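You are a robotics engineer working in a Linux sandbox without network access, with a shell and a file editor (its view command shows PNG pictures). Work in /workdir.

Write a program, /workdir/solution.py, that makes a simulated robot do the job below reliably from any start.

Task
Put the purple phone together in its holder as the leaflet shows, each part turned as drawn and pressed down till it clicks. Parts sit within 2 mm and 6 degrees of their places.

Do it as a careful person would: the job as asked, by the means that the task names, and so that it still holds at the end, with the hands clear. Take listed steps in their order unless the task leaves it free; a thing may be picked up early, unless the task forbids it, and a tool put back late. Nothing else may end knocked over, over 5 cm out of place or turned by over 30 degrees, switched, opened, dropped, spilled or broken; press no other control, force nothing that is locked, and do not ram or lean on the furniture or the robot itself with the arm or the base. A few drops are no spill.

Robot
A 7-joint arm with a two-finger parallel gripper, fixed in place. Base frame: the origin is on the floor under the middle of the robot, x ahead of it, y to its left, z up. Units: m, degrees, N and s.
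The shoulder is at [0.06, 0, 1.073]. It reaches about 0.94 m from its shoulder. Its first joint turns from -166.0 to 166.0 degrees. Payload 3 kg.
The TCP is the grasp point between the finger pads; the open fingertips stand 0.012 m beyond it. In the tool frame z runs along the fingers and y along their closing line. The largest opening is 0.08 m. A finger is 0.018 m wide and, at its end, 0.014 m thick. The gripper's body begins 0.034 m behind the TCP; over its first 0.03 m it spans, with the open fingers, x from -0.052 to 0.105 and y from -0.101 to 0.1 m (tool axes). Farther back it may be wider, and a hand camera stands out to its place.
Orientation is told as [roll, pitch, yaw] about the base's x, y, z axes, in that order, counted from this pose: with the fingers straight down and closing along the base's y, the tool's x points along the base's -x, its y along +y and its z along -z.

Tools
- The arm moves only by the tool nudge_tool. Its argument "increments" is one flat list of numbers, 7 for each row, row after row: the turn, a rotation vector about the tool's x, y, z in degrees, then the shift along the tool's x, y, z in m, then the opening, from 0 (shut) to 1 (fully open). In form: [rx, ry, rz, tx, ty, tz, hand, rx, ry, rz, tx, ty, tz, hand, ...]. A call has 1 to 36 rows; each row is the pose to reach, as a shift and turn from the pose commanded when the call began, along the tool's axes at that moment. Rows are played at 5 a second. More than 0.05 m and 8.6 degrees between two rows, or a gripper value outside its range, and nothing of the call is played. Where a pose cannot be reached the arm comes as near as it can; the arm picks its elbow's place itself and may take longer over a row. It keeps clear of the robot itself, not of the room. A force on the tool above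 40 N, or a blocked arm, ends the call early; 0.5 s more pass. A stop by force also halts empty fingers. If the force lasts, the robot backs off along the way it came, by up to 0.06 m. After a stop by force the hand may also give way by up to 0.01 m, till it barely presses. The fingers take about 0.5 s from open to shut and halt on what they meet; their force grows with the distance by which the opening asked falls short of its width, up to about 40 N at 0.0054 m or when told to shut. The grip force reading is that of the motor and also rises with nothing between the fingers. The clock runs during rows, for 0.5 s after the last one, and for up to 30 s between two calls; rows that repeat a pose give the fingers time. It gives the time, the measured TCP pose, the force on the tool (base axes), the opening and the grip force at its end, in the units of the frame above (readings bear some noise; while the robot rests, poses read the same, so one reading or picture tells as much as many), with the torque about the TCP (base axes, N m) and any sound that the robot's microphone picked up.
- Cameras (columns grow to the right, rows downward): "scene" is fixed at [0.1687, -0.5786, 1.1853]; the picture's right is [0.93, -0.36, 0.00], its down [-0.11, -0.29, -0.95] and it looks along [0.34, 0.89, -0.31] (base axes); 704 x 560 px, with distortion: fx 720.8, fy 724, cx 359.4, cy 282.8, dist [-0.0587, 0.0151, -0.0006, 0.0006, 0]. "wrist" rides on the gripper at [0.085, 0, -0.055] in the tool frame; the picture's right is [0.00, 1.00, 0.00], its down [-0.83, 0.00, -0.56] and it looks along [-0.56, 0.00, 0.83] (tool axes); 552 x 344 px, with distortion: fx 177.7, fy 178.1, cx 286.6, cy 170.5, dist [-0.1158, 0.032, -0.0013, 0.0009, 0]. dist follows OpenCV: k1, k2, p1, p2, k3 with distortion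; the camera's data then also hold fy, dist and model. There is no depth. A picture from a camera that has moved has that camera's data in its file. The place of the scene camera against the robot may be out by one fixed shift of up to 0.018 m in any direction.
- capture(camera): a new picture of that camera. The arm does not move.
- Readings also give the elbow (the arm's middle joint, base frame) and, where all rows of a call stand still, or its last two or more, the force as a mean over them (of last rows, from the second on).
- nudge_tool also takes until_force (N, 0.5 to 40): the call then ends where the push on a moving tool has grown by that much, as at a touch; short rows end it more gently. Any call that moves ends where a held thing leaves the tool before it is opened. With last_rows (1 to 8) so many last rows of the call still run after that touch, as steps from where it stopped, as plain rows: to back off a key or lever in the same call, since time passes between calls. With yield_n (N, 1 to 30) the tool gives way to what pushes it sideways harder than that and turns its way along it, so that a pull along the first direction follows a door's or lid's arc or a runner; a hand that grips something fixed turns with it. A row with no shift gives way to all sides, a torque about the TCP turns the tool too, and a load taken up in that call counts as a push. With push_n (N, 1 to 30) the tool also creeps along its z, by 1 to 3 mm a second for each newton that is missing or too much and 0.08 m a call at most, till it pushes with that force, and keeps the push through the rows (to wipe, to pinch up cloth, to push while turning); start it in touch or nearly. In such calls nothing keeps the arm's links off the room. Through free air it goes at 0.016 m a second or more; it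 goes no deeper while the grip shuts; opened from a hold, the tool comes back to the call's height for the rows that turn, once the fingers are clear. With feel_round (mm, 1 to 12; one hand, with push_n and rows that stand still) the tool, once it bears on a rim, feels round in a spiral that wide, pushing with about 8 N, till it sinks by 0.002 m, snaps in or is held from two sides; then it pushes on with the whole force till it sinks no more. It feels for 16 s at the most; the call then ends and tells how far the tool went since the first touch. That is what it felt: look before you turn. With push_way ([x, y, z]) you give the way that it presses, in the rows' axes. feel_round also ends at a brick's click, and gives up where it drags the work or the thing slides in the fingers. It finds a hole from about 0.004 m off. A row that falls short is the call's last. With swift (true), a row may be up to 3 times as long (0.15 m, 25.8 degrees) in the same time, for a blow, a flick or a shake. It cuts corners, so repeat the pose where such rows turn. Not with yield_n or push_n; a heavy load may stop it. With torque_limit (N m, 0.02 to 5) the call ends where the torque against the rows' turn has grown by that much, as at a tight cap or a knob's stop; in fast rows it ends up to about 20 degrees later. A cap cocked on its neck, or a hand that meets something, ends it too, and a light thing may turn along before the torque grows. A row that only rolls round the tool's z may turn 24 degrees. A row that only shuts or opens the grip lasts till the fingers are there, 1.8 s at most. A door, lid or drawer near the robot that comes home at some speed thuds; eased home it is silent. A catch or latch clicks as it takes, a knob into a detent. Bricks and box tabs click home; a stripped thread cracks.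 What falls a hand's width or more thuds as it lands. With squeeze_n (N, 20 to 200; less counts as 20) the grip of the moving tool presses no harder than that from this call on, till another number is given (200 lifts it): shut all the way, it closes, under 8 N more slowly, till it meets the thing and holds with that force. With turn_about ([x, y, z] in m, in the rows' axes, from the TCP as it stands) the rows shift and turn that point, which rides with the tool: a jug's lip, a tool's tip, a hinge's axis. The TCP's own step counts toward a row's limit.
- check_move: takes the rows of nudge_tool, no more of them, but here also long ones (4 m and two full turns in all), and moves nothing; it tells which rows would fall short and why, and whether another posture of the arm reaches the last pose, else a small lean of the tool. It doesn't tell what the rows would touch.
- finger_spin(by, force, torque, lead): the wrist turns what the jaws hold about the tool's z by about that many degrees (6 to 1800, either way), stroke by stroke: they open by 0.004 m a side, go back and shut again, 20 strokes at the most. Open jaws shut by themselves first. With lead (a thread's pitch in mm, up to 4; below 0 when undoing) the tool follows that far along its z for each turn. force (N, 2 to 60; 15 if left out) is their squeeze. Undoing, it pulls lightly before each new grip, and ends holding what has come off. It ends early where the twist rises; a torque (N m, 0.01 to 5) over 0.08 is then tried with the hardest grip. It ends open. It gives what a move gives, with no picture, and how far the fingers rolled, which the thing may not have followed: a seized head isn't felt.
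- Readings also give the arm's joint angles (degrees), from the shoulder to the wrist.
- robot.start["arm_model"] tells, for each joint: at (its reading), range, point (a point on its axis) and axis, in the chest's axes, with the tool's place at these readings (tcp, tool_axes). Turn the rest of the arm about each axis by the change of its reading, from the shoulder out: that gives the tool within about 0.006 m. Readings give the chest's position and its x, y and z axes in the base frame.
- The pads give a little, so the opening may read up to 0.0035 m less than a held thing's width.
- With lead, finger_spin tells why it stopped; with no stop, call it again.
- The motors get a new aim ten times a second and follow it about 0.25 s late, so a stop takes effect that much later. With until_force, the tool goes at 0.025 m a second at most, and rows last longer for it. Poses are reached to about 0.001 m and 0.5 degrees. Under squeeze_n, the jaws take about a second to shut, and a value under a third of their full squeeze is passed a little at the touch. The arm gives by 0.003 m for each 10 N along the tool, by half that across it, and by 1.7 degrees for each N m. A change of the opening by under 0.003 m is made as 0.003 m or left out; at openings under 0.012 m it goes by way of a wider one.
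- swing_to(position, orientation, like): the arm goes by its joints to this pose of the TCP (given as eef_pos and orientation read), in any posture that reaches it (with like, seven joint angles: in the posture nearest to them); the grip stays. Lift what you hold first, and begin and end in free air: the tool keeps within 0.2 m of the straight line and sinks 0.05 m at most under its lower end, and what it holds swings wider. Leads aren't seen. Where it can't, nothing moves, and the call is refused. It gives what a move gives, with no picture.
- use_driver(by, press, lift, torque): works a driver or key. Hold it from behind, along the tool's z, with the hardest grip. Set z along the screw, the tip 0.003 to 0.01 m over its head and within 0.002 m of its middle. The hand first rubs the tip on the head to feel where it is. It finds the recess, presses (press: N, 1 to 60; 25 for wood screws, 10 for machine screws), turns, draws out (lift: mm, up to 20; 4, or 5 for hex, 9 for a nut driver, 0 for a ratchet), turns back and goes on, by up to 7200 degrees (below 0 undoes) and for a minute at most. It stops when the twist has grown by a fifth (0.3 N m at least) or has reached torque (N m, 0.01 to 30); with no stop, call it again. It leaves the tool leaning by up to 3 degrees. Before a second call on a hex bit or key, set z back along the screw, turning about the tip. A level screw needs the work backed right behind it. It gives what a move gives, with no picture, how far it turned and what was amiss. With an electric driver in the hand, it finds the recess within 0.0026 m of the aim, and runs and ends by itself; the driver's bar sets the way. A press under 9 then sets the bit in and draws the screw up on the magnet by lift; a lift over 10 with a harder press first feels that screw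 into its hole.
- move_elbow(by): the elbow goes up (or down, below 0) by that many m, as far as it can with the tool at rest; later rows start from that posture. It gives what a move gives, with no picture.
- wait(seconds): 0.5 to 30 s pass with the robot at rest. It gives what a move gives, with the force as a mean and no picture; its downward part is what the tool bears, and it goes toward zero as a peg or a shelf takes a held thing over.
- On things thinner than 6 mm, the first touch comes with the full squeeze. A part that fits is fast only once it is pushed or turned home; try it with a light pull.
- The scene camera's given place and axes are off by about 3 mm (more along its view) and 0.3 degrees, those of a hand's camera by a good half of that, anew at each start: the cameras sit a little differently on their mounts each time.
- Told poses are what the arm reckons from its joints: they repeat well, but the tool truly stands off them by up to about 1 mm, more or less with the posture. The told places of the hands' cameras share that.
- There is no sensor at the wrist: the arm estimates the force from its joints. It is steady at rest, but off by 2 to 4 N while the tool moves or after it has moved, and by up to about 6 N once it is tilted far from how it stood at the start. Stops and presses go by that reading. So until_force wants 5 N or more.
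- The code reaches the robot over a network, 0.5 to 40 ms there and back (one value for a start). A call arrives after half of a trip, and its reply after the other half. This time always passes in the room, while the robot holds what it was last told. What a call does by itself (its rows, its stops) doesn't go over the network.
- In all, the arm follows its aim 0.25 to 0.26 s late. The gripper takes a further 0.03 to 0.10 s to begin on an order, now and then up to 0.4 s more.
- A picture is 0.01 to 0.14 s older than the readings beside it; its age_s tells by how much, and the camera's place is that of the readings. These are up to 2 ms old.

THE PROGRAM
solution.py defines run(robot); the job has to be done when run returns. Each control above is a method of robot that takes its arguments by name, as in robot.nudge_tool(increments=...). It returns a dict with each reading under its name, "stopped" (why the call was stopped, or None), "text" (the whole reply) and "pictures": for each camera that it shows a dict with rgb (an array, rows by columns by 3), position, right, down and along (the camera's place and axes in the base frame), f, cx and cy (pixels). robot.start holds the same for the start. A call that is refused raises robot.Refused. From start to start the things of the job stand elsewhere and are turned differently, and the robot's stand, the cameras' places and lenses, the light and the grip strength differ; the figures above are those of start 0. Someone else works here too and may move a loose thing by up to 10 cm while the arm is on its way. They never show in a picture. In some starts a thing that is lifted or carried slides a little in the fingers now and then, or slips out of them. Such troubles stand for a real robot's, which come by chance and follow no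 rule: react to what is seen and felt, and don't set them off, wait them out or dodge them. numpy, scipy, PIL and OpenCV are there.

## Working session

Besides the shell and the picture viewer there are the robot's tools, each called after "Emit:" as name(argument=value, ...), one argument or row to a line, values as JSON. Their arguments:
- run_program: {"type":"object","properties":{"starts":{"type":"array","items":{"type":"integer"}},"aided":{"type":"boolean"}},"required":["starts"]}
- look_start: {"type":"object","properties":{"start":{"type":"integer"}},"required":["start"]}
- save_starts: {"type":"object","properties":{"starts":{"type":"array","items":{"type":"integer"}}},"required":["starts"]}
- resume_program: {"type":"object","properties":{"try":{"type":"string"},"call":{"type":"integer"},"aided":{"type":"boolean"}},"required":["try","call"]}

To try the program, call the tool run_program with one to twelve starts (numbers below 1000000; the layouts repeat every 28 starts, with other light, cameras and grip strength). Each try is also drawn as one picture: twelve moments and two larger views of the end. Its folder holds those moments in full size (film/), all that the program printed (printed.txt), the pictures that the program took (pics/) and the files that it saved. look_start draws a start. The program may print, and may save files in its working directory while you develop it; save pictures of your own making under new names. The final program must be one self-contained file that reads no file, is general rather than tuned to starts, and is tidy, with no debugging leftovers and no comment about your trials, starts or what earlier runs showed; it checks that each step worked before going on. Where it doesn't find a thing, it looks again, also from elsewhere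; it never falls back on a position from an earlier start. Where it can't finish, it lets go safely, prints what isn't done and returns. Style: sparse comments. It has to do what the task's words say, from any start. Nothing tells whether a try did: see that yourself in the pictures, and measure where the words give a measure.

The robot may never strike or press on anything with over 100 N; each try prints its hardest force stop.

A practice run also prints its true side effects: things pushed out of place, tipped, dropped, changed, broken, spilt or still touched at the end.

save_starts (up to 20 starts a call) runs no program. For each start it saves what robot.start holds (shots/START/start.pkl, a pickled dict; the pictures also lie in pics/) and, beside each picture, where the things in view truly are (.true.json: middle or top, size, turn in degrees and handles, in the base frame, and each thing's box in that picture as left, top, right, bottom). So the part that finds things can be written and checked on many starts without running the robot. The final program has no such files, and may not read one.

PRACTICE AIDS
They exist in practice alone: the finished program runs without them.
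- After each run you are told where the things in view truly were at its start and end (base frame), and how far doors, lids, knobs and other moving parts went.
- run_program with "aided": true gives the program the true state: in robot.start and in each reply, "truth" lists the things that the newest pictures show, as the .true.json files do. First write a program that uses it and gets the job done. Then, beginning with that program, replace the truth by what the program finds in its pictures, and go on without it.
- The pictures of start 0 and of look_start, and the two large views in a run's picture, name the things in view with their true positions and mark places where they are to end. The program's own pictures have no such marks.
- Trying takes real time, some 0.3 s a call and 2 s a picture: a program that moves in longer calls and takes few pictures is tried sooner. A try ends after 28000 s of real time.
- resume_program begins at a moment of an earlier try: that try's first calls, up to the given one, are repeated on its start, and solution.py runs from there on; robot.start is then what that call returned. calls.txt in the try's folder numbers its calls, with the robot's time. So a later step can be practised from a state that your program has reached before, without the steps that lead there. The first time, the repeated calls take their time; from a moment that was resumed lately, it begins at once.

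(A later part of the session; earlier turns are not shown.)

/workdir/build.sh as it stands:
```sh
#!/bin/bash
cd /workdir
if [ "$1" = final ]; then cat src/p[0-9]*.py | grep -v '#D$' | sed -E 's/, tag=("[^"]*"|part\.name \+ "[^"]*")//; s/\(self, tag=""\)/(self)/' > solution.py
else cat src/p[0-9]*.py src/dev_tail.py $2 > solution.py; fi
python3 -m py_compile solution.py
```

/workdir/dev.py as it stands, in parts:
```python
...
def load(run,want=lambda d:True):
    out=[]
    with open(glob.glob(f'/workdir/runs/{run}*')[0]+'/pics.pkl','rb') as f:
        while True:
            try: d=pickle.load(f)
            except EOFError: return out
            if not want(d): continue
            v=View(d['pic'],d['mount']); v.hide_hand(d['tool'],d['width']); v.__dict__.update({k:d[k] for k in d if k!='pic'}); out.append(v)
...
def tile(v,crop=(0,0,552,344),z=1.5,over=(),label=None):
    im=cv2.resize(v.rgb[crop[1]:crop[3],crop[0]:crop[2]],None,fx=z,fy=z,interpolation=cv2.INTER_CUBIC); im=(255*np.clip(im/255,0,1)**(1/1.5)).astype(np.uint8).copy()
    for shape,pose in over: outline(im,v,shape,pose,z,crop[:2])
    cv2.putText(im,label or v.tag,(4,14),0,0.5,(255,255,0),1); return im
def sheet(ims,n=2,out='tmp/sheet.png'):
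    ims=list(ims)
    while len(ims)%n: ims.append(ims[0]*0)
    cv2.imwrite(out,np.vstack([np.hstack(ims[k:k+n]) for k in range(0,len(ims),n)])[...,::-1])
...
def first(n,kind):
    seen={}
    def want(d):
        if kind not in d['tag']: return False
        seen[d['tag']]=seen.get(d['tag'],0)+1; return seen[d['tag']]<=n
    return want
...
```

View /workdir/runs/041_start30/film.png

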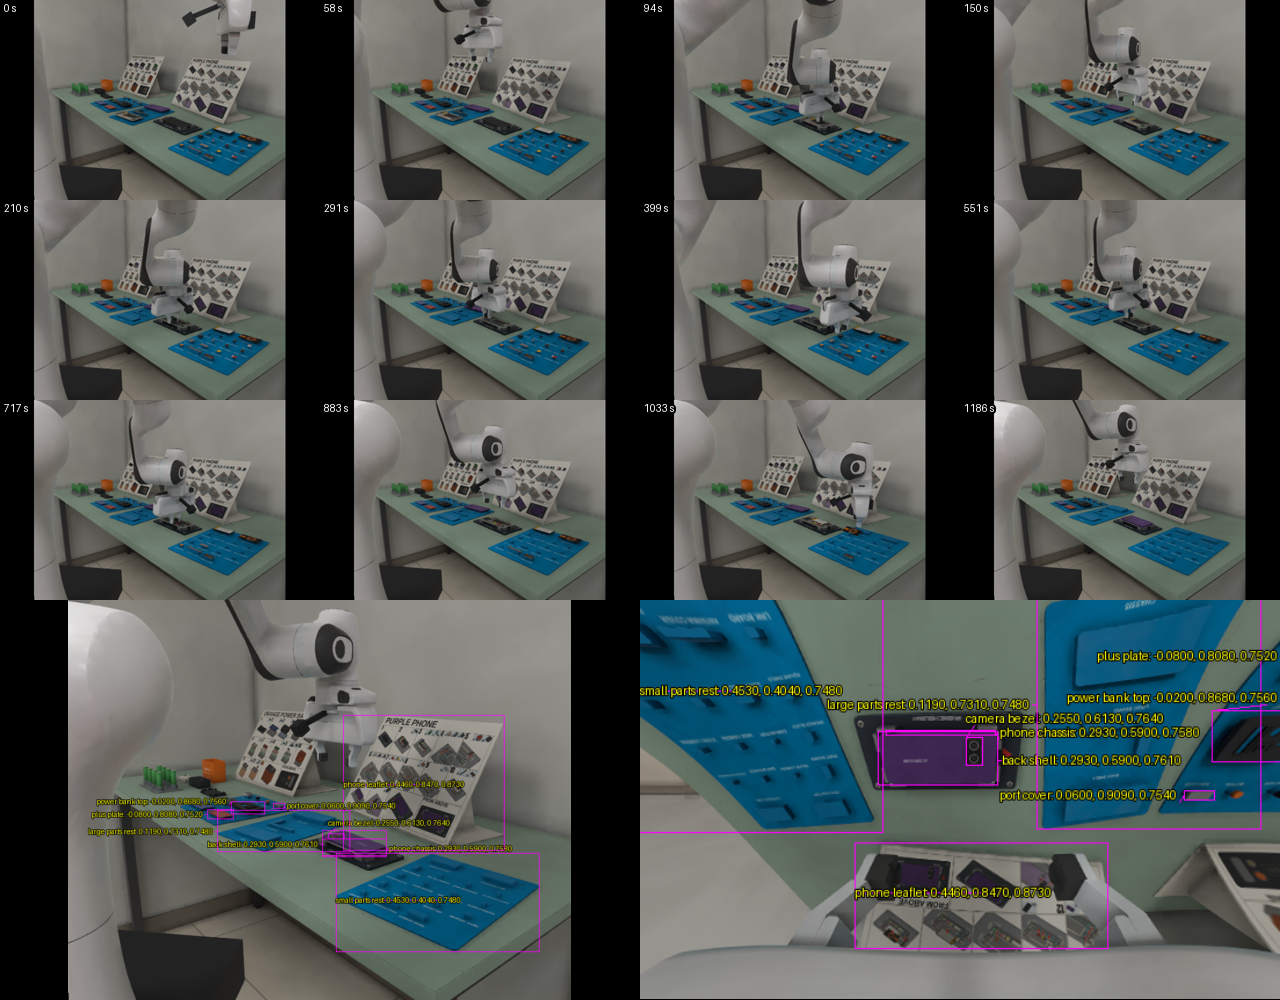

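```bash
cd /workdir && python3 summ.py 040
```

```text
== runs/040_start1
chassis inj@-115 -82 -1 y-4 t7 f+ g8.1 back(-0 0 3 y-1 t0) noclick
port boa turn@40 -150 -11 y-56 t0 inj@40 -150 -11 y-56 t0 f+ g1.1U CLICK
logic bo inj@-67 -12 4 y13 t15 f+ g6.6 back(-0 2 1 y0 t0) CLICK
headphon turn@82 -130 -11 y-90 t180 inj@82 -130 -11 y-90 t180 F+ g2.8 turn@95 -119 -11 y161 t180 F+ g2.3 turn@118 -127 -11 y60 t180 F+ g2.6 turn@82 -114 -11 y160 t0 f+ g3.8 back(0 0 1 y-0 t0) CLICK
ear spea turn@50 -113 -9 y-49 t90 inj@50 -113 -9 y-49 t90 F+ g6.0 turn@151 -139 -9 y-97 t90 F+ g3.4 turn@55 -104 -11 y162 t180 F+ g2.1 turn@65 -99 -11 y71 t0 f+ g3.4 back(0 -0 1 y-0 t0) CLICK
selfie c inj@216 -83 -8 y4 t0 f+ g3.4 SLIP@233 19 -8 y5 t0 f+ g3.5U CLICK
coin mot inj@230 -9 -8 y5 t0 f+ g3.7 notheld@229 -22 -8 y-144 t0 f+ g3.3 back(-0 0 1 y-148 t0) CLICK
speaker  turn@12 -110 -10 y-17 t0 inj@12 -110 -10 y-17 t0 f+ g4.7U CLICK
square s inj@91 -92 -12 y5 t0 F-! F-! F-! notfound F-! f- F-! notfound F-! F-! f+ g1.6 back(0 0 0 y-1 t0) CLICK
zoom cam turn@51 -103 -11 y160 t180 inj@51 -103 -11 y160 t180 F+ g2.1 turn@81 -115 -11 y-124 t0 f+ g2.7U CLICK
wide cam inj@19 -102 -7 y128 t90 F+ g10. turn@50 -102 -11 y-110 t180 F+ g2.4 turn@113 -126 -11 y-110 t180 F+ g2.0 turn@101 -121 -7 y-111 t90 F+ g10. turn@146 -151 -11 y-128 t0 f+ g2.8 notheld@146 -151 -11 y-127 t0 f+ g2.7 nodown GIVEUP
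long shi turn@80 -110 -7 y9 t90 inj@80 -110 -7 y9 t90 F- g4.8 turn@52 -103 -12 y76 t0 F-! F-! F-! g3.5 notheld@52 -103 -12 y76 t0 F-! F-! g4.2 notheld@52 -103 -12 y76 t0 F-! F-! g4.8 notheld@52 -103 -12 y76 t0 F-! F-! g5.1 notheld@52 -103 
link boa inj@135 -86 19 y3 t0 f- noroom F-! g6.0 notheld@-14 20 3 y-121 t0 f+ noroom f+ noroom f+ noroom f+ noroom GIVEUP
pouch ba inj@200 88 -0 y4 t0 f- f+ g5.5U noclick f+ g1.8U noclick f+ g2.1U noclick f+ g2.2 back(0 0 1 y0 t0) noclick f+ g1.9 back(-0 0 1 y0 t0) GIVEUP
antenna  turn@ inj@ F? F? g1.9 notheld@ F? F? noroom F? f? F? noroom F? f? F? noroom F? F? g2.2 notheld@ F? f? g0.8 notheld@ GIVEUP
charging inj@ f? noroom f? noroom f? noroom f? noroom f? noroom f? noroom GIVEUP
back she inj@ f? f? notfound f? f? notfound f? f? notfound f? f? notfound f? f? notfound f? f? notfound GIVEUP
camera b turn@ inj@ f? g1.6 notheld@ f? g1.6 notheld@ f? g1.8 notheld@ f? g1.8 notheld@ f? g1.9 notheld@ f? g1.5 notheld@ GIVEUP
== runs/040_start4
chassis inj@-184 -90 -0 y7 t0 f+ g2.5U noclick
port boa turn@34 -103 -13 y146 t174 inj@34 -103 -13 y146 t174 F+ g1.2 turn@76 -112 -13 y-117 t174 F+ g3.7 turn@76 -108 -13 y-118 t174 F+ g4.2 nodown F+ g3.1 turn@49 -79 -13 y-177 t0 f+ g0.7 back(0 0 0 y1 t0) CLICK
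logic bo inj@-133 -10 -7 y3 t11 f+ g3.6 back(-0 0 0 y-1 t0) CLICK
headphon inj@214 -21 -10 y-13 t0 f+ g4.0U CLICK
ear spea inj@-60 -78 -13 y-29 t0 f+ g3.6U CLICK
selfie c inj@157 -75 -10 y-13 t0 f+ g2.9 back(0 -0 0 y-0 t0) CLICK
coin mot inj@120 1 -10 y-11 t0 f+ g3.8 back(-0 0 0 y-6 t0) CLICK
speaker  inj@117 -20 -9 y-8 t0 f+ g4.6U CLICK
square s inj@54 -95 -14 y-8 t0 f- f+ g1.6U CLICK
zoom cam inj@157 -78 -10 y-12 t0 f+ g2.8 back(-0 0 0 y-0 t0) CLICK
wide cam inj@150 -108 -10 y-11 t0 f+ g1.8U CLICK
micro si notheld@235 -104 0 y-12 t89 F+ noroom F+ noroom F+ noroom F+ noroom F+ noroom F+ noroom GIVEUP
long shi inj@105 -95 -11 y-12 t0 f+ g1.3 back(-0 -0 -0 y-0 t0) CLICK
link boa inj@83 -71 -14 y-37 t0 f+ noroom f+ noroom f+ noroom f+ noroom f+ noroom f+ noroom GIVEUP
pouch ba inj@152 64 -5 y-12 t16 f+ g14. back(-0 -0 0 y-0 t0) CLICK
antenna  inj@ F? F? noroom F? F? noroom F? F? noroom F? F? noroom F? F? noroom F? F? noroom GIVEUP
charging inj@ f? f? g3.6U CLICK
back she inj@ f? g5.4 back() f? g6.2 back() f? g6.2 nodown f? g8.7 back() f? g4.7 back() f? f? g6.2U CLICK
camera b inj@ f? g4.1U CLICK
== runs/040_start6
chassis inj@-200 -129 0 y-0 t0 f- f+ g6.6U noclick
port boa inj@96 -9 -6 y-0 t0 f+ g1.5 back(-0 -0 1 y-0 t0) CLICK
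logic bo inj@-84 -17 3 y14 t15 f+ g3.6 back(-0 0 1 y-0 t0) CLICK
headphon inj@274 -23 -9 y-0 t0 f+ g4.5U CLICK
ear spea turn@55 -104 -7 y70 t90 inj@55 -104 -7 y70 t90 F+ g12. turn@106 -135 -12 y-162 t0 f+ g4.5U CLICK
selfie c inj@97 -77 -12 y1 t0 f+ g4.0U CLICK
coin mot turn@53 -103 -9 y-84 t90 inj@53 -103 -9 y-84 t90 F- F- g6.6 nodown F- F- g5.9 nodown F- F- g6.6 nodown F- F- g6.5 nodown F- F- F- g6.1 turn@54 -87 -12 y-160 t180 F+ F- F- g2.3 turn@97 -121 -9 y69 t90 GIVEUP
speaker  turn@52 -104 -7 y-20 t90 inj@52 -104 -7 y-20 t90 F+ g13. turn@156 -134 -3 y169 t90 F+ g7.4 turn@55 -105 -11 y71 t180 F+ g3.3 turn@56 -105 -7 y-20 t90 F+ g13. turn@74 -111 -11 y163 t180 F+ g3.6 turn@87 -117 -11 y-18 t0 f+ g7.0 nodo
square s inj@-46 -72 -13 y-1 t0 F-! F-! F-! F-! g5.9 notheld@-46 -72 -13 y-1 t0 f- F-! F-! notfound f- F-! F-! F-! F-! F-! g4.6 notheld@-46 -72 -13 y-1 t0 f- F-! f- F-! f- notfound f- F-! F-! g5.8 notheld@-46 -72 -13 y-1 t0 f- F-! F-! F-! 
zoom cam inj@-31 -82 -12 y-19 t0 f+ g3.8U CLICK
wide cam inj@37 -78 -12 y-176 t180 F+ g2.4 turn@101 -134 -10 y-98 t158 F+ g4.3 turn@41 -100 -12 y-16 t180 F+ g2.1 turn@108 -124 -8 y63 t180 F+ g5.0 turn@111 -114 -10 y-6 t159 F+ g4.0 nodown F+ g5.2 nodown GIVEUP
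long shi turn@82 -100 -13 y-0 t0 inj@82 -100 -13 y-0 t0 F-! F-! F-! g4.1 notheld@82 -100 -13 y-0 t0 F-! F-! f- noroom F-! F-! f- g4.4 notheld@82 -100 -13 y-0 t0 F-! F-! F-! f- notfound f+ g2.1U nodown f+ g2.5 back(0 -0 0 y-0 t0) GIVEUP
link boa turn@58 -106 -13 y70 t0 inj@58 -106 -13 y70 t0 f+ g2.5U CLICK
pouch ba inj@114 38 -7 y1 t3 f+ g5.5U CLICK
antenna  inj@ f? g4.7U CLICK
charging inj@ f? g4.6 back() SLIP@ f? g3.6 back() CLICK FORCE@
back she inj@ f? g6.2 back() f? g6.2 back() f? g6.2 back() f? g8.3 back() f? g6.2 back() f? g6.2 back() GIVEUP
camera b inj@ f? g2.2 back() noclick f? F? F? F? notfound f? F? F? g4.4 notheld@ f? F? f? g4.6 notheld@ f? F? F? F? g4.3 notheld@ GIVEUP
== runs/040_start9
chassis inj@-43 -28 7 y-2 t2 f+ g5.7U noclick
port boa inj@106 -17 -8 y-0 t31 f+ noroom f+ noroom f+ noroom f+ g2.8 back(0 0 1 y3 t0) CLICK
logic bo inj@-95 -20 0 y-1 t11 f+ g3.7 back(-1 0 1 y0 t0) CLICK
headphon inj@230 -44 -9 y-5 t0 f+ g4.5U CLICK
ear spea inj@247 -45 -9 y-4 t0 f+ g4.1U CLICK
selfie c turn@50 -104 -10 y9 t90 inj@50 -104 -10 y9 t90 F+ g7.5 turn@51 -104 -12 y-110 t0 f+ g3.6U CLICK
coin mot turn@55 -104 -9 y-104 t90 inj@55 -104 -9 y-104 t90 F- F- g6.2 nodown F- F- g4.2 notheld@51 -106 -10 y-78 t89 F- F- f-! g5.8 nodown F+ F- F- g6.3 nodown F+ F- f-! g5.8 nodown F+ F- f-! g4.9 nodown GIVEUP
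speaker  inj@159 -63 -4 y-29 t47 f+ g3.4 back(-1 2 2 y-1 t0) CLICK
square s inj@25 -81 -13 y-1 t0 F-! f- F-! F-! notfound F-! F-! f+ notfound F-! f- F-! notfound F-! f- F-! F-! notfound F-! F-! f- f- notfound F-! f- F-! notfound GIVEUP
zoom cam inj@290 -45 -9 y-5 t0 f+ g3.3 back(-0 0 1 y-0 t0) CLICK
wide cam turn@95 -71 -12 y100 t180 inj@95 -71 -12 y100 t180 F+ g2.4 turn@126 -52 -12 y144 t180 F+ g2.2 turn@120 -128 -12 y-19 t0 f+ g3.3 nodown f+ g3.0 notheld@121 -131 -12 y-19 t0 f+ g3.1 notheld@128 -126 -12 y-33 t0 f+ g2.9 notheld@134 -
memory c f- noroom f+ g3.1U CLICK
long shi inj@220 -103 -10 y-4 t0 f+ g2.6 back(-0 -0 0 y0 t0) CLICK
link boa inj@78 -70 -13 y5 t180 F+ g1.7 turn@54 -104 -9 y70 t90 F- f-! F- noroom F- F- g1.4 notheld@51 -102 -8 y28 t90 F+ F- F- g4.1 notheld@53 -85 -7 y67 t93 F+ g1.4 SLIP@112 -122 -12 y-22 t175 F+ g0.9 notheld@112 -122 -13 y-22 t180 GIVEU
pouch ba inj@92 23 0 y-5 t18 f+ g6.4 back(-1 1 1 y-1 t0) CLICK
antenna  inj@ f? f? F? g0.9U notheld@ f? f? g4.9 back() CLICK
charging inj@ f? noroom f? noroom f? noroom f? noroom f? noroom f? noroom GIVEUP
back she inj@ f? f? notfound f? f? notfound f? f? notfound f? f? notfound f? f? notfound f? f? notfound GIVEUP
camera b f? g4.1U inj@ f? g3.8 back() noclick f? f? notfound f? F? f? F? F? notfound f? F? F? F? g5.0 notheld@ f? F? notfound GIVEUP
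```

```bash
cd /workdir && python3 summ.py 040_start1 "back shell" 1800; python3 summ.py 040_start6 "back shell" 1800
```

```text
== runs/040_start1
search [-1.29  2.58  0.    0.  ] 0.77
refine [-1.06  2.43  0.27 -0.14] 0.33 T<>
gripped 66 65.6 71.3 T<>
>> INJECTED: the held thing left the tool None [] [0.9, 0.6, -0.3] [-1.4, 51.4, 34.5, 98.8, -34.4, 38.4, -39.9]
TROUBLE INJECTED: the held thing left the tool T<>
changes [(-89.0, 18.0, 42), (-58.0, 40.0, 31), (-113.0, 17.0, 25), (-211.0, 36.0, 21), (-223.0, 38.0, 9)] T<>
close [-160.54   14.19  -24.79   -0.  ] [0.46] T<>
locate None [-143.37   21.54   -4.2    -4.46] 8.4 mat L 0.25 F 0.04 S 0.03 False T<>
fitted False [-143.37   21.54   -4.2    -4.46] 8.4 0.17 T<>
close [-114.9    22.61   12.54   -0.  ] [0.51] T<>
locate None [-110.5    21.14    4.5    -2.96] 0.0 mat L 0.41 F 0.15 S 0.32 False T<>
fitted False [-110.5    21.14    4.5    -2.96] 0.0 0.41 T<>
TROUBLE the back shell was not found T<>
changes [(-90.0, 19.0, 39), (-57.0, 41.0, 34), (-113.0, 18.0, 28), (-211.0, 36.0, 20), (-222.0, 37.0, 10)] T<>
close [-153.45   15.86  -16.47   -0.  ] [0.46] T<>
locate None [-140.52   20.92    4.26   -2.38] 0.0 mat L 0.26 F 0.13 S 0.07 False T<>
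fitted False [-140.52   20.92    4.26   -2.38] 0.0 0.21 T<>
close [-116.46   23.15   10.9    -0.  ] [0.5] T<>
locate None [-110.52   21.38    4.42   -2.91] 0.0 mat L 0.41 F 0.15 S 0.31 False T<>
fitted False [-110.52   21.38    4.42   -2.91] 0.0 0.4 T<>
TROUBLE the back shell was not found T<>
changes [(-89.0, 19.0, 37), (-58.0, 41.0, 34), (-113.0, 19.0, 27), (-211.0, 36.0, 19), (-223.0, 38.0, 9)] T<>
close [-153.05   16.54  -16.47   -0.  ] [0.46] T<>
locate None [-137.76   20.94    3.72   -2.44] 0.0 mat L 0.26 F 0.07 S 0.04 False T<>
fitted False [-137.76   20.94    3.72   -2.44] 0.0 0.19 T<>
close [-116.9    23.54   10.57   -0.  ] [0.51] T<>
locate None [-110.46   21.24    4.42   -2.94] 0.0 mat L 0.41 F 0.15 S 0.3 False T<>
fitted
== runs/040_start6
search [-1.29  3.88  0.    0.  ] 0.76
refine [-1.53  3.47  0.17  0.11] 0.18 T<>
gripped 66 65.6 71.0 T<>
>> INJECTED: the held thing left the tool None [] [0.6, -1.7, 0.5] [30.3, 69.1, 54.3, 89.3, -54.3, 44.2, -36.9]
TROUBLE INJECTED: the held thing left the tool T<>
changes [(-107.0, 72.0, 49), (-120.0, 21.0, 30), (-263.0, 51.0, 20), (-128.0, 26.0, 14), (-267.0, 43.0, 5)] T<>
close [-171.76   49.15    4.      0.  ] [0.48] T<>
locate None [-168.22   47.01   -0.41    0.2 ] 6.42 mat L 0.47 F 0.11 S 0.54 False T<>
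fitted False [-168.22   47.01   -0.41    0.2 ] 6.42 0.52 T<>
free grip [  0.33   0.    -0.99  -4.82  -0.   179.94] 66.1 6.2 False
felt 0.56 False
gripped 66.1 65.6 71.0 T<>
put back T<>
search [  2.58 -11.63   0.    -9.  ] 0.33
changes [(-130.0, 13.0, 33), (-140.0, 15.0, 18), (-227.0, 11.0, 17), (-262.0, 81.0, 15), (-195.0, 83.0, 13)] T<>
close [-185.86   38.06    4.      0.  ] [0.65] T<>
locate None [-187.42   38.21   -0.32    0.14] 7.41 mat L 0.6 F 0.1 S 0.59 False T<>
fitted False [-187.42   38.21   -0.32    0.14] 7.41 0.62 T<>
free grip [  -4.89    0.     -0.99    3.62   -0.   -179.96] 66.1 6.2 False
felt -0.3 False
gripped 66.1 65.6 70.7 T<>
put back T<>
search [  2.58 -11.63   0.    -9.  ] 0.32
changes [(-130.0, 12.0, 34), (-227.0, 10.0, 19), (-141.0, 14.0, 19), (-262.0, 80.0, 16), (-200.0, 83.0, 14)] T<>
close [-184.86   37.63    4.      0.  ] [0.65] T<>
locate None [-187.32   37.2    -0.45    0.96] 7.38 mat L 0.61 F 0.09 S 0.61 False T<>
fitted False [-187.32   37.2    -0.45    0.96] 7.38 0.63 T<>
free grip [ 10.5   -0.    -1.    -3.1   -0.   179.97] 66.1 6.2 False
felt -0.12 False
gripped 66.1 65.6 70.5 T<>
put back T<>
search [  2.58 -11.63   0.    -0.  ] 0.43
changes [(-237.0, 14.0, 14), (-18.0, -28.0, 13), (-140.0, 18.0, 13), (-263.0, 84.0, 11), (-201
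```

```bash
cd /workdir && cat > a.py <<'E'
from dev import *
ims=[]
for r in ('040_start1','040_start9','040_start6','040_start4'):
    vs=load(r,first(3,'back shell inspect'))
    ims+= [tile(v,z=0.8,label=r) for v in vs[:3]]
sheet(ims,3)
E
python3 a.py
```

```text
(no output)
```

View /workdir/tmp/sheet.png

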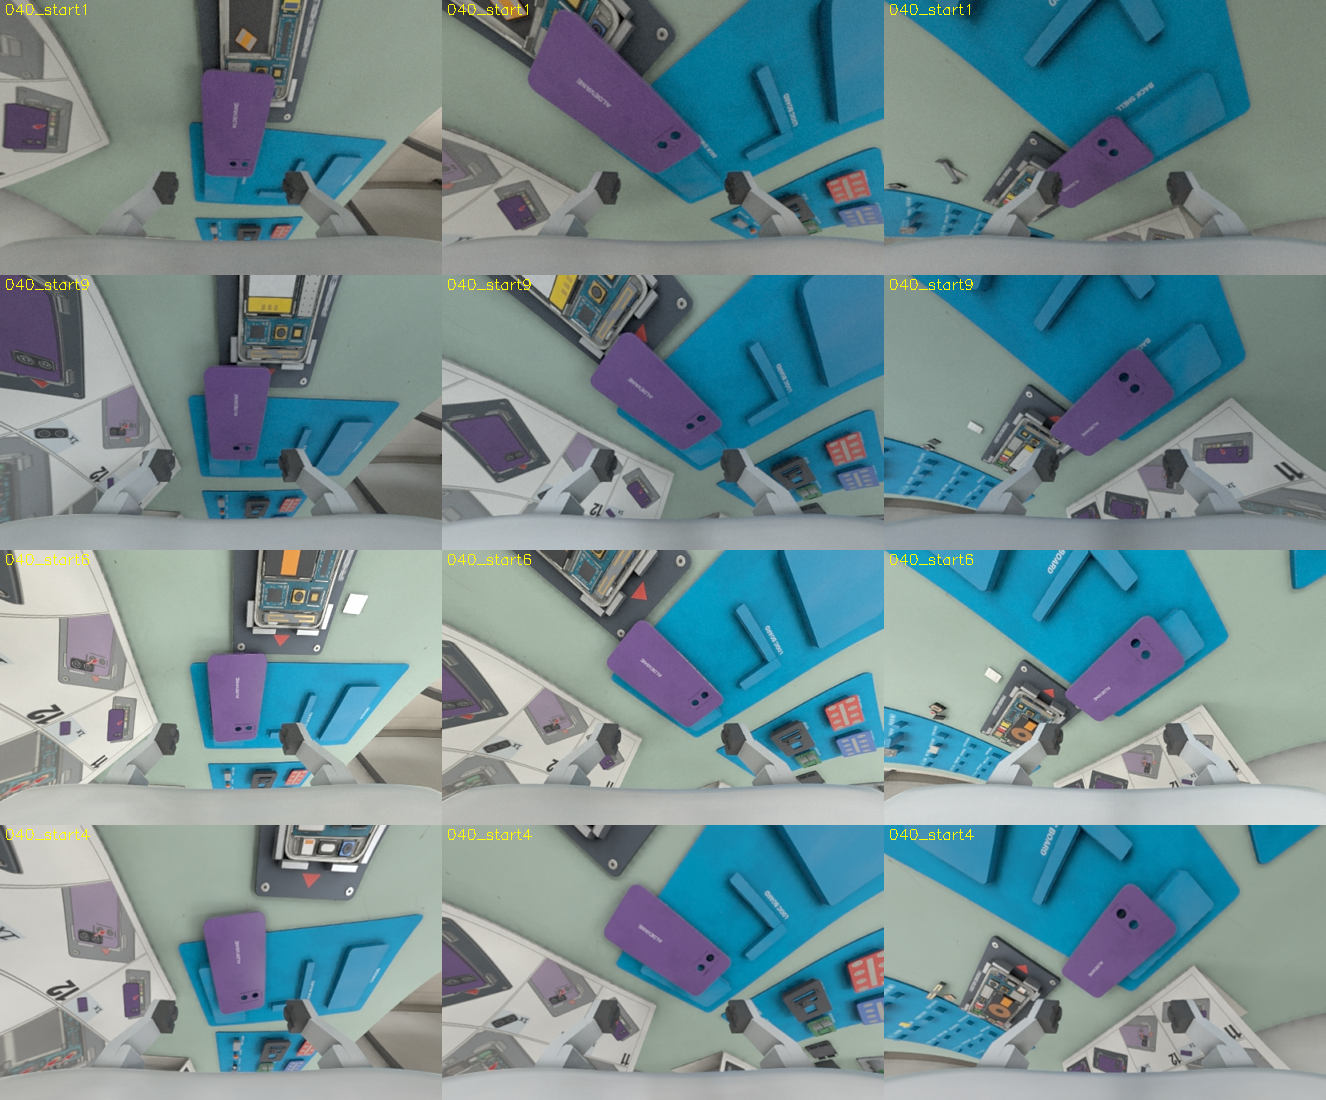

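```bash
cd /workdir && ./build.sh dev && echo ok
```

```text
ok
```

Emit:
run_program(
  starts=[32,35,36,39,40,29,34,37,38,41,60,63],
  aided=true,
)

```text
start 32: the program ran to its end; ended at 1162 s after 903 calls; force stops 0; side effects: none; picture: runs/042_start32/film.png
truly, at the start (base frame, m): phone chassis middle [-0.002, 0.665, 0.755], turned -37.0 degrees; logic board middle [0.054, 0.74, 0.753], turned -37.0 degrees; port board middle [0.342, 0.496, 0.753], turned -57.0 degrees; selfie camera middle [0.371, 0.451, 0.753], turned -57.0 degrees; ear speaker middle [0.4, 0.406, 0.753], turned -57.0 degrees; headphone module middle [0.43, 0.36, 0.753], turned -57.0 degrees; speaker block middle [0.3, 0.469, 0.754], turned -57.0 degrees; coin motor middle [0.329, 0.424, 0.753], turned -57.0 degrees; wide camera middle [0.358, 0.378, 0.753], turned -57.0 degrees; zoom camera middle [0.388, 0.333, 0.753], turned -57.0 degrees; square shield middle [0.256, 0.441, 0.752], turned -57.0 degrees; long shield middle [0.285, 0.395, 0.752], turned -57.0 degrees; micro sim middle [0.315, 0.35, 0.751], turned -57.0 degrees; memory card middle [0.344, 0.305, 0.751], turned -57.0 degrees; link board middle [0.212, 0.412, 0.752], turned -57.0 degrees; pouch battery middle [0.408, 0.507, 0.753], turned -57.0 degrees
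truly, at the end (base frame, m): phone chassis middle [0.223, 0.59, 0.758], turned -45.0 degrees; back shell middle [0.223, 0.59, 0.761], turned -45.0 degrees; camera bezel middle [0.185, 0.613, 0.764], turned -45.0 degrees; large parts rest middle [0.053, 0.739, 0.748], turned -37.0 degrees; phone leaflet middle [0.385, 0.833, 0.873], turned -37.0 degrees; small parts rest middle [0.347, 0.403, 0.748], turned -57.0 degrees; port cover middle [-0.011, 0.909, 0.754], turned 45.0 degrees; power bank top middle [-0.091, 0.868, 0.756], turned -45.0 degrees; plus plate middle [-0.151, 0.808, 0.752], turned -45.0 degrees

start 35: the program ran to its end; ended at 985 s after 782 calls; force stops 0; side effects: none; picture: runs/042_start35/film.png
truly, at the start (base frame, m): phone chassis middle [0.062, 0.706, 0.755], turned -50.0 degrees; logic board middle [0.134, 0.766, 0.753], turned -50.0 degrees; port board middle [0.439, 0.504, 0.753], turned -47.0 degrees; selfie camera middle [0.476, 0.464, 0.753], turned -47.0 degrees; ear speaker middle [0.513, 0.424, 0.753], turned -47.0 degrees; headphone module middle [0.549, 0.385, 0.753], turned -47.0 degrees; speaker block middle [0.403, 0.47, 0.754], turned -47.0 degrees; coin motor middle [0.439, 0.43, 0.753], turned -47.0 degrees; wide camera middle [0.476, 0.39, 0.753], turned -47.0 degrees; zoom camera middle [0.513, 0.351, 0.753], turned -47.0 degrees; square shield middle [0.364, 0.434, 0.752], turned -47.0 degrees; long shield middle [0.401, 0.395, 0.752], turned -47.0 degrees; micro sim middle [0.438, 0.355, 0.751], turned -47.0 degrees; memory card middle [0.474, 0.315, 0.751], turned -47.0 degrees; link board middle [0.326, 0.399, 0.752], turned -47.0 degrees; pouch battery middle [0.503, 0.526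, 0.753], turned -47.0 degrees
truly, at the end (base frame, m): phone chassis middle [0.328, 0.626, 0.758], turned -45.0 degrees; back shell middle [0.328, 0.626, 0.761], turned -45.0 degrees; camera bezel middle [0.29, 0.648, 0.764], turned -45.0 degrees; large parts rest middle [0.133, 0.764, 0.748], turned -50.0 degrees; phone leaflet middle [0.563, 0.807, 0.873], turned -39.0 degrees; small parts rest middle [0.461, 0.413, 0.748], turned -47.0 degrees; port cover middle [0.095, 0.944, 0.754], turned 45.0 degrees; power bank top middle [0.015, 0.904, 0.756], turned -45.0 degrees; plus plate middle [-0.045, 0.844, 0.752], turned -45.0 degrees

start 36: the program ran to its end; ended at 1217 s after 968 calls; force stops 2, the hardest at 40 N; side effects: none; picture: runs/042_start36/film.png
truly, at the start (base frame, m): phone chassis middle [0.004, 0.651, 0.755], turned -36.0 degrees; logic board middle [0.058, 0.728, 0.753], turned -36.0 degrees; port board middle [0.352, 0.505, 0.753], turned -54.0 degrees; selfie camera middle [0.384, 0.461, 0.753], turned -54.0 degrees; ear speaker middle [0.416, 0.418, 0.753], turned -54.0 degrees; headphone module middle [0.448, 0.374, 0.753], turned -54.0 degrees; speaker block middle [0.312, 0.475, 0.754], turned -54.0 degrees; coin motor middle [0.344, 0.431, 0.753], turned -54.0 degrees; wide camera middle [0.376, 0.388, 0.753], turned -54.0 degrees; zoom camera middle [0.408, 0.345, 0.753], turned -54.0 degrees; square shield middle [0.27, 0.444, 0.752], turned -54.0 degrees; long shield middle [0.302, 0.4, 0.752], turned -54.0 degrees; micro sim middle [0.334, 0.357, 0.751], turned -54.0 degrees; memory card middle [0.366, 0.314, 0.751], turned -54.0 degrees; link board middle [0.228, 0.413, 0.752], turned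 -54.0 degrees; pouch battery middle [0.418, 0.52, 0.753], turned -54.0 degrees
truly, at the end (base frame, m): phone chassis middle [0.223, 0.59, 0.758], turned -45.0 degrees; back shell middle [0.223, 0.59, 0.761], turned -45.0 degrees; camera bezel middle [0.184, 0.613, 0.764], turned -45.0 degrees; large parts rest middle [0.057, 0.726, 0.748], turned -36.0 degrees; phone leaflet middle [0.342, 0.824, 0.873], turned -45.0 degrees; small parts rest middle [0.363, 0.412, 0.748], turned -54.0 degrees; port cover middle [-0.011, 0.909, 0.754], turned 45.0 degrees; power bank top middle [-0.091, 0.868, 0.756], turned -45.0 degrees; plus plate middle [-0.151, 0.808, 0.752], turned -45.0 degrees

start 39: the program ran to its end; ended at 1500 s after 1015 calls; force stops 1, the hardest at 40 N; side effects: none; picture: runs/042_start39/film.png
truly, at the start (base frame, m): phone chassis middle [0.468, 0.56, 0.755], turned -89.0 degrees; logic board middle [0.562, 0.562, 0.753], turned -89.0 degrees; port board middle [0.605, 0.217, 0.753], turned -89.0 degrees; selfie camera middle [0.606, 0.163, 0.753], turned -89.0 degrees; ear speaker middle [0.607, 0.109, 0.753], turned -89.0 degrees; headphone module middle [0.609, 0.055, 0.753], turned -89.0 degrees; speaker block middle [0.555, 0.216, 0.754], turned -89.0 degrees; coin motor middle [0.556, 0.162, 0.753], turned -89.0 degrees; wide camera middle [0.557, 0.108, 0.753], turned -89.0 degrees; zoom camera middle [0.559, 0.054, 0.753], turned -89.0 degrees; square shield middle [0.503, 0.215, 0.752], turned -89.0 degrees; long shield middle [0.504, 0.161, 0.752], turned -89.0 degrees; micro sim middle [0.506, 0.107, 0.751], turned -89.0 degrees; memory card middle [0.507, 0.053, 0.751], turned -89.0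 degrees; link board middle [0.451, 0.213, 0.752], turned -89.0 degrees; pouch battery middle [0.667, 0.192, 0.753], turned -89.0 degrees
truly, at the end (base frame, m): phone chassis middle [0.625, 0.36, 0.758], turned -90.0 degrees; logic board middle [0.625, 0.364, 0.758], turned -90.0 degrees; port board middle [0.611, 0.302, 0.758], turned -90.0 degrees; selfie camera middle [0.609, 0.421, 0.758], turned -90.0 degrees; ear speaker middle [0.625, 0.421, 0.758], turned -90.0 degrees; headphone module middle [0.641, 0.421, 0.758], turned -90.0 degrees; speaker block middle [0.634, 0.302, 0.759], turned -89.0 degrees; coin motor middle [0.649, 0.302, 0.758], turned -93.0 degrees; wide camera middle [0.56, 0.108, 0.753], turned -89.0 degrees; zoom camera middle [0.561, 0.054, 0.753], turned -89.0 degrees; square shield middle [0.523, 0.314, 0.741], turned -16.0 degrees; long shield middle [0.507, 0.16, 0.752], turned -77.0 degrees; micro sim middle [0.509, 0.107, 0.751], turned -89.0 degrees; memory card middle [0.51, 0.053, 0.751], turned -89.0 degrees; link board middle [0.453, 0.214, 0.752], turned -89.0 degrees; pouch battery middle [0.67, 0.192, 0.753], turned -89.0 degrees
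Stopped: the square shield is not held by its sides. Not fitted: square shield, zoom camera, wide camera, memory card, micro sim, long shield, link board, pouch battery, antenna cover, charging coil, back shell, camera bezel.

start 40: the program ran to its end; ended at 1297 s after 1001 calls; force stops 0; side effects: none; picture: runs/042_start40/film.png
truly, at the start (base frame, m): phone chassis middle [0.45, 0.547, 0.755], turned -84.0 degrees; logic board middle [0.543, 0.557, 0.753], turned -84.0 degrees; port board middle [0.562, 0.174, 0.753], turned -90.0 degrees; selfie camera middle [0.562, 0.12, 0.753], turned -90.0 degrees; ear speaker middle [0.562, 0.066, 0.753], turned -90.0 degrees; headphone module middle [0.562, 0.012, 0.753], turned -90.0 degrees; speaker block middle [0.512, 0.174, 0.754], turned -90.0 degrees; coin motor middle [0.512, 0.12, 0.753], turned -90.0 degrees; wide camera middle [0.512, 0.066, 0.753], turned -90.0 degrees; zoom camera middle [0.512, 0.012, 0.753], turned -90.0 degrees; square shield middle [0.46, 0.174, 0.752], turned -90.0 degrees; long shield middle [0.46, 0.12, 0.752], turned -90.0 degrees; micro sim middle [0.46, 0.066, 0.751], turned -90.0 degrees; memory card middle [0.46, 0.012, 0.751], turned -90.0 degrees; link board middle [0.408, 0.174, 0.752], turned -90.0 degrees; pouch battery middle [0.624, 0.147, 0.753], turned -90.0 degrees
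truly, at the end (base frame, m): phone chassis middle [0.575, 0.36, 0.758], turned -90.0 degrees; back shell middle [0.575, 0.36, 0.761], turned -90.0 degrees; camera bezel middle [0.565, 0.403, 0.764], turned -90.0 degrees; large parts rest middle [0.541, 0.557, 0.748], turned -84.0 degrees; phone leaflet middle [0.855, 0.336, 0.873], turned -94.0 degrees; small parts rest middle [0.516, 0.093, 0.748], turned -90.0 degrees; port cover middle [0.635, 0.75, 0.754], turned 0.0 degrees; power bank top middle [0.55, 0.778, 0.756], turned -90.0 degrees; plus plate middle [0.465, 0.778, 0.752], turned -90.0 degrees

start 29: the program ran to its end; ended at 1012 s after 822 calls; force stops 0; side effects: none; picture: runs/042_start29/film.png
truly, at the start (base frame, m): phone chassis middle [0.473, 0.525, 0.755], turned -95.0 degrees; logic board middle [0.567, 0.516, 0.753], turned -95.0 degrees; port board middle [0.652, 0.129, 0.753], turned -86.0 degrees; selfie camera middle [0.656, 0.076, 0.753], turned -86.0 degrees; ear speaker middle [0.66, 0.022, 0.753], turned -86.0 degrees; headphone module middle [0.665, -0.032, 0.753], turned -86.0 degrees; speaker block middle [0.602, 0.126, 0.754], turned -86.0 degrees; coin motor middle [0.606, 0.072, 0.753], turned -86.0 degrees; wide camera middle [0.611, 0.018, 0.753], turned -86.0 degrees; zoom camera middle [0.615, -0.036, 0.753], turned -86.0 degrees; square shield middle [0.55, 0.121, 0.752], turned -86.0 degrees; long shield middle [0.555, 0.068, 0.752], turned -86.0 degrees; micro sim middle [0.559, 0.014, 0.751], turned -86.0 degrees; memory card middle [0.563, -0.04, 0.751], turned -86.0 degrees; link board middle [0.499, 0.117, 0.752], turned -86.0 degrees; pouch battery middle [0.716, 0.107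, 0.753], turned -86.0 degrees
truly, at the end (base frame, m): phone chassis middle [0.625, 0.31, 0.758], turned -90.0 degrees; back shell middle [0.625, 0.31, 0.761], turned -90.0 degrees; camera bezel middle [0.614, 0.353, 0.764], turned -90.0 degrees; large parts rest middle [0.565, 0.517, 0.748], turned -95.0 degrees; phone leaflet middle [0.902, 0.228, 0.873], turned -94.0 degrees; small parts rest middle [0.612, 0.045, 0.748], turned -86.0 degrees; port cover middle [0.685, 0.7, 0.754], turned 0.0 degrees; power bank top middle [0.6, 0.728, 0.756], turned -90.0 degrees; plus plate middle [0.515, 0.728, 0.752], turned -90.0 degrees

start 34: the program ran to its end; ended at 1045 s after 845 calls; force stops 0; side effects: none; picture: runs/042_start34/film.png
truly, at the start (base frame, m): phone chassis middle [0.021, 0.676, 0.755], turned -45.0 degrees; logic board middle [0.087, 0.742, 0.753], turned -45.0 degrees; port board middle [0.379, 0.506, 0.753], turned -45.0 degrees; selfie camera middle [0.417, 0.468, 0.753], turned -45.0 degrees; ear speaker middle [0.456, 0.43, 0.753], turned -45.0 degrees; headphone module middle [0.494, 0.392, 0.753], turned -45.0 degrees; speaker block middle [0.344, 0.471, 0.754], turned -45.0 degrees; coin motor middle [0.382, 0.433, 0.753], turned -45.0 degrees; wide camera middle [0.42, 0.395, 0.753], turned -45.0 degrees; zoom camera middle [0.459, 0.357, 0.753], turned -45.0 degrees; square shield middle [0.307, 0.434, 0.752], turned -45.0 degrees; long shield middle [0.345, 0.396, 0.752], turned -45.0 degrees; micro sim middle [0.384, 0.358, 0.751], turned -45.0 degrees; memory card middle [0.422, 0.32, 0.751], turned -45.0 degrees; link board middle [0.27, 0.397, 0.752], turned -45.0 degrees; pouch battery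 middle [0.442, 0.531, 0.753], turned -45.0 degrees
truly, at the end (base frame, m): phone chassis middle [0.258, 0.626, 0.758], turned -45.0 degrees; back shell middle [0.258, 0.626, 0.761], turned -45.0 degrees; camera bezel middle [0.22, 0.648, 0.764], turned -45.0 degrees; large parts rest middle [0.085, 0.741, 0.748], turned -45.0 degrees; phone leaflet middle [0.438, 0.823, 0.873], turned -46.0 degrees; small parts rest middle [0.404, 0.417, 0.748], turned -45.0 degrees; port cover middle [0.025, 0.944, 0.754], turned 45.0 degrees; power bank top middle [-0.055, 0.904, 0.756], turned -45.0 degrees; plus plate middle [-0.115, 0.844, 0.752], turned -45.0 degrees

start 37: the program ran to its end; ended at 1070 s after 838 calls; force stops 1, the hardest at 40 N; side effects: none; picture: runs/042_start37/film.png
truly, at the start (base frame, m): phone chassis middle [0.009, 0.674, 0.755], turned -46.0 degrees; logic board middle [0.077, 0.739, 0.753], turned -46.0 degrees; port board middle [0.374, 0.49, 0.753], turned -50.0 degrees; selfie camera middle [0.409, 0.449, 0.753], turned -50.0 degrees; ear speaker middle [0.444, 0.408, 0.753], turned -50.0 degrees; headphone module middle [0.479, 0.367, 0.753], turned -50.0 degrees; speaker block middle [0.336, 0.458, 0.754], turned -50.0 degrees; coin motor middle [0.371, 0.417, 0.753], turned -50.0 degrees; wide camera middle [0.406, 0.375, 0.753], turned -50.0 degrees; zoom camera middle [0.441, 0.334, 0.753], turned -50.0 degrees; square shield middle [0.296, 0.424, 0.752], turned -50.0 degrees; long shield middle [0.331, 0.383, 0.752], turned -50.0 degrees; micro sim middle [0.366, 0.342, 0.751], turned -50.0 degrees; memory card middle [0.401, 0.301, 0.751], turned -50.0 degrees; link board middle [0.257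, 0.39, 0.752], turned -50.0 degrees; pouch battery middle [0.439, 0.51, 0.753], turned -50.0 degrees
truly, at the end (base frame, m): phone chassis middle [0.258, 0.626, 0.758], turned -45.0 degrees; back shell middle [0.258, 0.626, 0.761], turned -45.0 degrees; camera bezel middle [0.22, 0.648, 0.764], turned -45.0 degrees; large parts rest middle [0.076, 0.738, 0.748], turned -46.0 degrees; phone leaflet middle [0.388, 0.845, 0.873], turned -39.0 degrees; small parts rest middle [0.392, 0.399, 0.748], turned -50.0 degrees; port cover middle [0.025, 0.944, 0.754], turned 45.0 degrees; power bank top middle [-0.055, 0.904, 0.756], turned -45.0 degrees; plus plate middle [-0.115, 0.844, 0.752], turned -45.0 degrees

start 38: the program ran to its end; ended at 978 s after 806 calls; force stops 1, the hardest at 40 N; side effects: none; picture: runs/042_start38/film.png
truly, at the start (base frame, m): phone chassis middle [0.477, 0.511, 0.755], turned -93.0 degrees; logic board middle [0.571, 0.507, 0.753], turned -93.0 degrees; port board middle [0.639, 0.172, 0.753], turned -85.0 degrees; selfie camera middle [0.643, 0.118, 0.753], turned -85.0 degrees; ear speaker middle [0.648, 0.065, 0.753], turned -85.0 degrees; headphone module middle [0.653, 0.011, 0.753], turned -85.0 degrees; speaker block middle [0.589, 0.168, 0.754], turned -85.0 degrees; coin motor middle [0.594, 0.114, 0.753], turned -85.0 degrees; wide camera middle [0.598, 0.06, 0.753], turned -85.0 degrees; zoom camera middle [0.603, 0.007, 0.753], turned -85.0 degrees; square shield middle [0.537, 0.163, 0.752], turned -85.0 degrees; long shield middle [0.542, 0.11, 0.752], turned -85.0 degrees; micro sim middle [0.546, 0.056, 0.751], turned -85.0 degrees; memory card middle [0.551, 0.002, 0.751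], turned -85.0 degrees; link board middle [0.485, 0.159, 0.752], turned -85.0 degrees; pouch battery middle [0.703, 0.151, 0.753], turned -85.0 degrees
truly, at the end (base frame, m): phone chassis middle [0.625, 0.31, 0.758], turned -90.0 degrees; back shell middle [0.625, 0.31, 0.761], turned -90.0 degrees; camera bezel middle [0.614, 0.353, 0.764], turned -90.0 degrees; large parts rest middle [0.569, 0.507, 0.748], turned -93.0 degrees; phone leaflet middle [0.924, 0.367, 0.873], turned -89.0 degrees; small parts rest middle [0.6, 0.088, 0.748], turned -85.0 degrees; port cover middle [0.685, 0.7, 0.754], turned 0.0 degrees; power bank top middle [0.6, 0.728, 0.756], turned -90.0 degrees; plus plate middle [0.515, 0.728, 0.752], turned -90.0 degrees

start 41: the program ran to its end; ended at 1556 s after 1033 calls; force stops 0; side effects: none; picture: runs/042_start41/film.png
truly, at the start (base frame, m): phone chassis middle [0.519, 0.583, 0.755], turned -96.0 degrees; logic board middle [0.612, 0.574, 0.753], turned -96.0 degrees; port board middle [0.669, 0.198, 0.753], turned -91.0 degrees; selfie camera middle [0.668, 0.144, 0.753], turned -91.0 degrees; ear speaker middle [0.667, 0.09, 0.753], turned -91.0 degrees; headphone module middle [0.666, 0.036, 0.753], turned -91.0 degrees; speaker block middle [0.619, 0.199, 0.754], turned -91.0 degrees; coin motor middle [0.618, 0.145, 0.753], turned -91.0 degrees; wide camera middle [0.617, 0.091, 0.753], turned -91.0 degrees; zoom camera middle [0.616, 0.037, 0.753], turned -91.0 degrees; square shield middle [0.567, 0.2, 0.752], turned -91.0 degrees; long shield middle [0.566, 0.146, 0.752], turned -91.0 degrees; micro sim middle [0.565, 0.092, 0.751], turned -91.0 degrees; memory card middle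 [0.564, 0.038, 0.751], turned -91.0 degrees; link board middle [0.515, 0.201, 0.752], turned -91.0 degrees; pouch battery middle [0.73, 0.17, 0.753], turned -91.0 degrees
truly, at the end (base frame, m): phone chassis middle [0.675, 0.36, 0.758], turned -90.0 degrees; logic board middle [0.675, 0.364, 0.758], turned -90.0 degrees; port board middle [0.66, 0.303, 0.758], turned -91.0 degrees; speaker block middle [0.683, 0.302, 0.759], turned -91.0 degrees; coin motor middle [0.699, 0.303, 0.758], turned -95.0 degrees; wide camera middle [0.656, 0.403, 0.76], turned -89.0 degrees; zoom camera middle [0.672, 0.403, 0.76], turned -90.0 degrees; square shield middle [0.692, 0.403, 0.759], turned -90.0 degrees; long shield middle [0.654, 0.375, 0.759], turned -90.0 degrees; micro sim middle [0.654, 0.349, 0.76], turned -90.0 degrees; memory card middle [0.654, 0.33, 0.76], turned -90.0 degrees; link board middle [0.654, 0.312, 0.759], turned -90.0 degrees; pouch battery middle [0.684, 0.351, 0.758], turned -90.0 degrees; charging coil middle [0.684, 0.351, 0.761], turned -90.0 degrees; antenna cover middle [0.675, 0.421, 0.759], turned 90.0 degrees; back shell middle [0.708, 0.565, 0.754], turned -96.0 degrees
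Stopped: there is no room for the fingers beside the back shell. Not fitted: back shell, camera bezel.

start 60: the program ran to its end; ended at 966 s after 772 calls; force stops 1, the hardest at 40 N; side effects: none; picture: runs/042_start60/film.png
truly, at the start (base frame, m): phone chassis middle [-0.002, 0.665, 0.755], turned -37.0 degrees; logic board middle [0.054, 0.74, 0.753], turned -37.0 degrees; port board middle [0.342, 0.496, 0.753], turned -57.0 degrees; selfie camera middle [0.371, 0.451, 0.753], turned -57.0 degrees; ear speaker middle [0.4, 0.406, 0.753], turned -57.0 degrees; headphone module middle [0.43, 0.36, 0.753], turned -57.0 degrees; speaker block middle [0.3, 0.469, 0.754], turned -57.0 degrees; coin motor middle [0.329, 0.424, 0.753], turned -57.0 degrees; wide camera middle [0.358, 0.378, 0.753], turned -57.0 degrees; zoom camera middle [0.388, 0.333, 0.753], turned -57.0 degrees; square shield middle [0.256, 0.441, 0.752], turned -57.0 degrees; long shield middle [0.285, 0.395, 0.752], turned -57.0 degrees; micro sim middle [0.315, 0.35, 0.751], turned -57.0 degrees; memory card middle [0.344, 0.305, 0.751], turned -57.0 degrees; link board middle [0.212, 0.412, 0.752], turned -57.0 degrees; pouch battery middle [0.408, 0.507, 0.753], turned -57.0 degrees
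truly, at the end (base frame, m): phone chassis middle [0.223, 0.59, 0.758], turned -45.0 degrees; back shell middle [0.223, 0.59, 0.761], turned -46.0 degrees; camera bezel middle [0.185, 0.613, 0.764], turned -45.0 degrees; large parts rest middle [0.053, 0.739, 0.748], turned -37.0 degrees; phone leaflet middle [0.385, 0.833, 0.873], turned -37.0 degrees; small parts rest middle [0.347, 0.403, 0.748], turned -57.0 degrees; port cover middle [-0.011, 0.909, 0.754], turned 45.0 degrees; power bank top middle [-0.091, 0.868, 0.756], turned -45.0 degrees; plus plate middle [-0.151, 0.808, 0.752], turned -45.0 degrees

start 63: the program ran to its end; ended at 959 s after 782 calls; force stops 1, the hardest at 40 N; side effects: none; picture: runs/042_start63/film.png
truly, at the start (base frame, m): phone chassis middle [0.062, 0.706, 0.755], turned -50.0 degrees; logic board middle [0.134, 0.766, 0.753], turned -50.0 degrees; port board middle [0.439, 0.504, 0.753], turned -47.0 degrees; selfie camera middle [0.476, 0.464, 0.753], turned -47.0 degrees; ear speaker middle [0.513, 0.424, 0.753], turned -47.0 degrees; headphone module middle [0.549, 0.385, 0.753], turned -47.0 degrees; speaker block middle [0.403, 0.47, 0.754], turned -47.0 degrees; coin motor middle [0.439, 0.43, 0.753], turned -47.0 degrees; wide camera middle [0.476, 0.39, 0.753], turned -47.0 degrees; zoom camera middle [0.513, 0.351, 0.753], turned -47.0 degrees; square shield middle [0.365, 0.434, 0.752], turned -47.0 degrees; long shield middle [0.401, 0.395, 0.752], turned -47.0 degrees; micro sim middle [0.438, 0.355, 0.751], turned -47.0 degrees; memory card middle [0.475, 0.315, 0.751], turned -47.0 degrees; link board middle [0.326, 0.399, 0.752], turned -47.0 degrees; pouch battery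 middle [0.503, 0.526, 0.753], turned -47.0 degrees
truly, at the end (base frame, m): phone chassis middle [0.329, 0.625, 0.758], turned -45.0 degrees; back shell middle [0.329, 0.625, 0.761], turned -45.0 degrees; camera bezel middle [0.291, 0.648, 0.764], turned -44.0 degrees; large parts rest middle [0.133, 0.764, 0.748], turned -50.0 degrees; phone leaflet middle [0.564, 0.807, 0.873], turned -39.0 degrees; small parts rest middle [0.461, 0.413, 0.748], turned -47.0 degrees; port cover middle [0.095, 0.944, 0.754], turned 45.0 degrees; power bank top middle [0.016, 0.904, 0.756], turned -45.0 degrees; plus plate middle [-0.045, 0.844, 0.752], turned -45.0 degrees
```

```bash
cd /workdir; python3 summ.py 042; grep -h ">> .*force" runs/042*/log.txt | cut -c1-150
```

```text
== runs/042_start29
== runs/042_start32
chassis SLIP@-118 -59 5 y5 t4 f+ g6.6U noclick
== runs/042_start34
== runs/042_start35
== runs/042_start36
speaker  noclick f+ g4.5 back(-0 -1 2 y-0 t0) CLICK
== runs/042_start37
== runs/042_start38
== runs/042_start39
speaker  noclick f+ g4.5 back(0 -0 -0 y0 t0) CLICK
square s SLIP@145 -124 -5 y1 t0 f- F-! F-! g4.5 notheld@145 -124 -5 y1 t0 F-! f+ g4.1U notheld@145 -124 -5 y2 t0 f- f+ g2.7U notheld@145 -126 -5 y2 t87 F- f-! g10. notheld@145 -126 -5 y2 t90 F- F- g10. notheld@145 -126 -5 y2 t90 F- F- g10.
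== runs/042_start40
== runs/042_start41
back she reach f? noroom f? noroom f? noroom f? noroom f? noroom f? noroom f? noroom f? noroom f? noroom f? noroom f? noroom
== runs/042_start60
== runs/042_start63
 286    >> stopped in row 3: the force on the tool passed its limit at  None [] [-0.6, -0.2, 0.6] [33.5, 43.4, 34.7, 113.7, -42.0, 36.1, -38.6]
 332    >> stopped in row 3: the force on the tool passed its limit at  snap [] [0.0, 1.2, -1.7] [29.9, 45.6, 38.5, 113.0, -45.8, 38.0, -36.7]
 310    >> stopped in row 3: the force on the tool passed its limit at  snap [] [0.0, -0.1, -0.9] [54.1, 42.6, 13.5, 104.6, -15.9, 34.8, -57.8]
 264    >> stopped in row 3: the force on the tool passed its limit at  snap [] [-2.5, -0.4, 2.3] [8.2, 41.1, 15.3, 107.9, -18.1, 33.5, -54.5]
 352    >> stopped in row 3: the force on the tool passed its limit at  None [] [-1.0, -0.4, 3.0] [25.7, 42.1, 2.0, 103.6, -2.0, 34.4, -61.2]
 310    >> stopped in row 3: the force on the tool passed its limit at  snap [] [0.4, -2.0, -0.5] [38.7, 41.0, 29.4, 114.7, -35.4, 33.5, -42.5]
 308    >> stopped in row 3: the force on the tool passed its limit at  snap [] [0.4, -0.1, 0.1] [47.1, 47.2, 15.9, 96.7, -18.7, 39.0, -62.3]
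```

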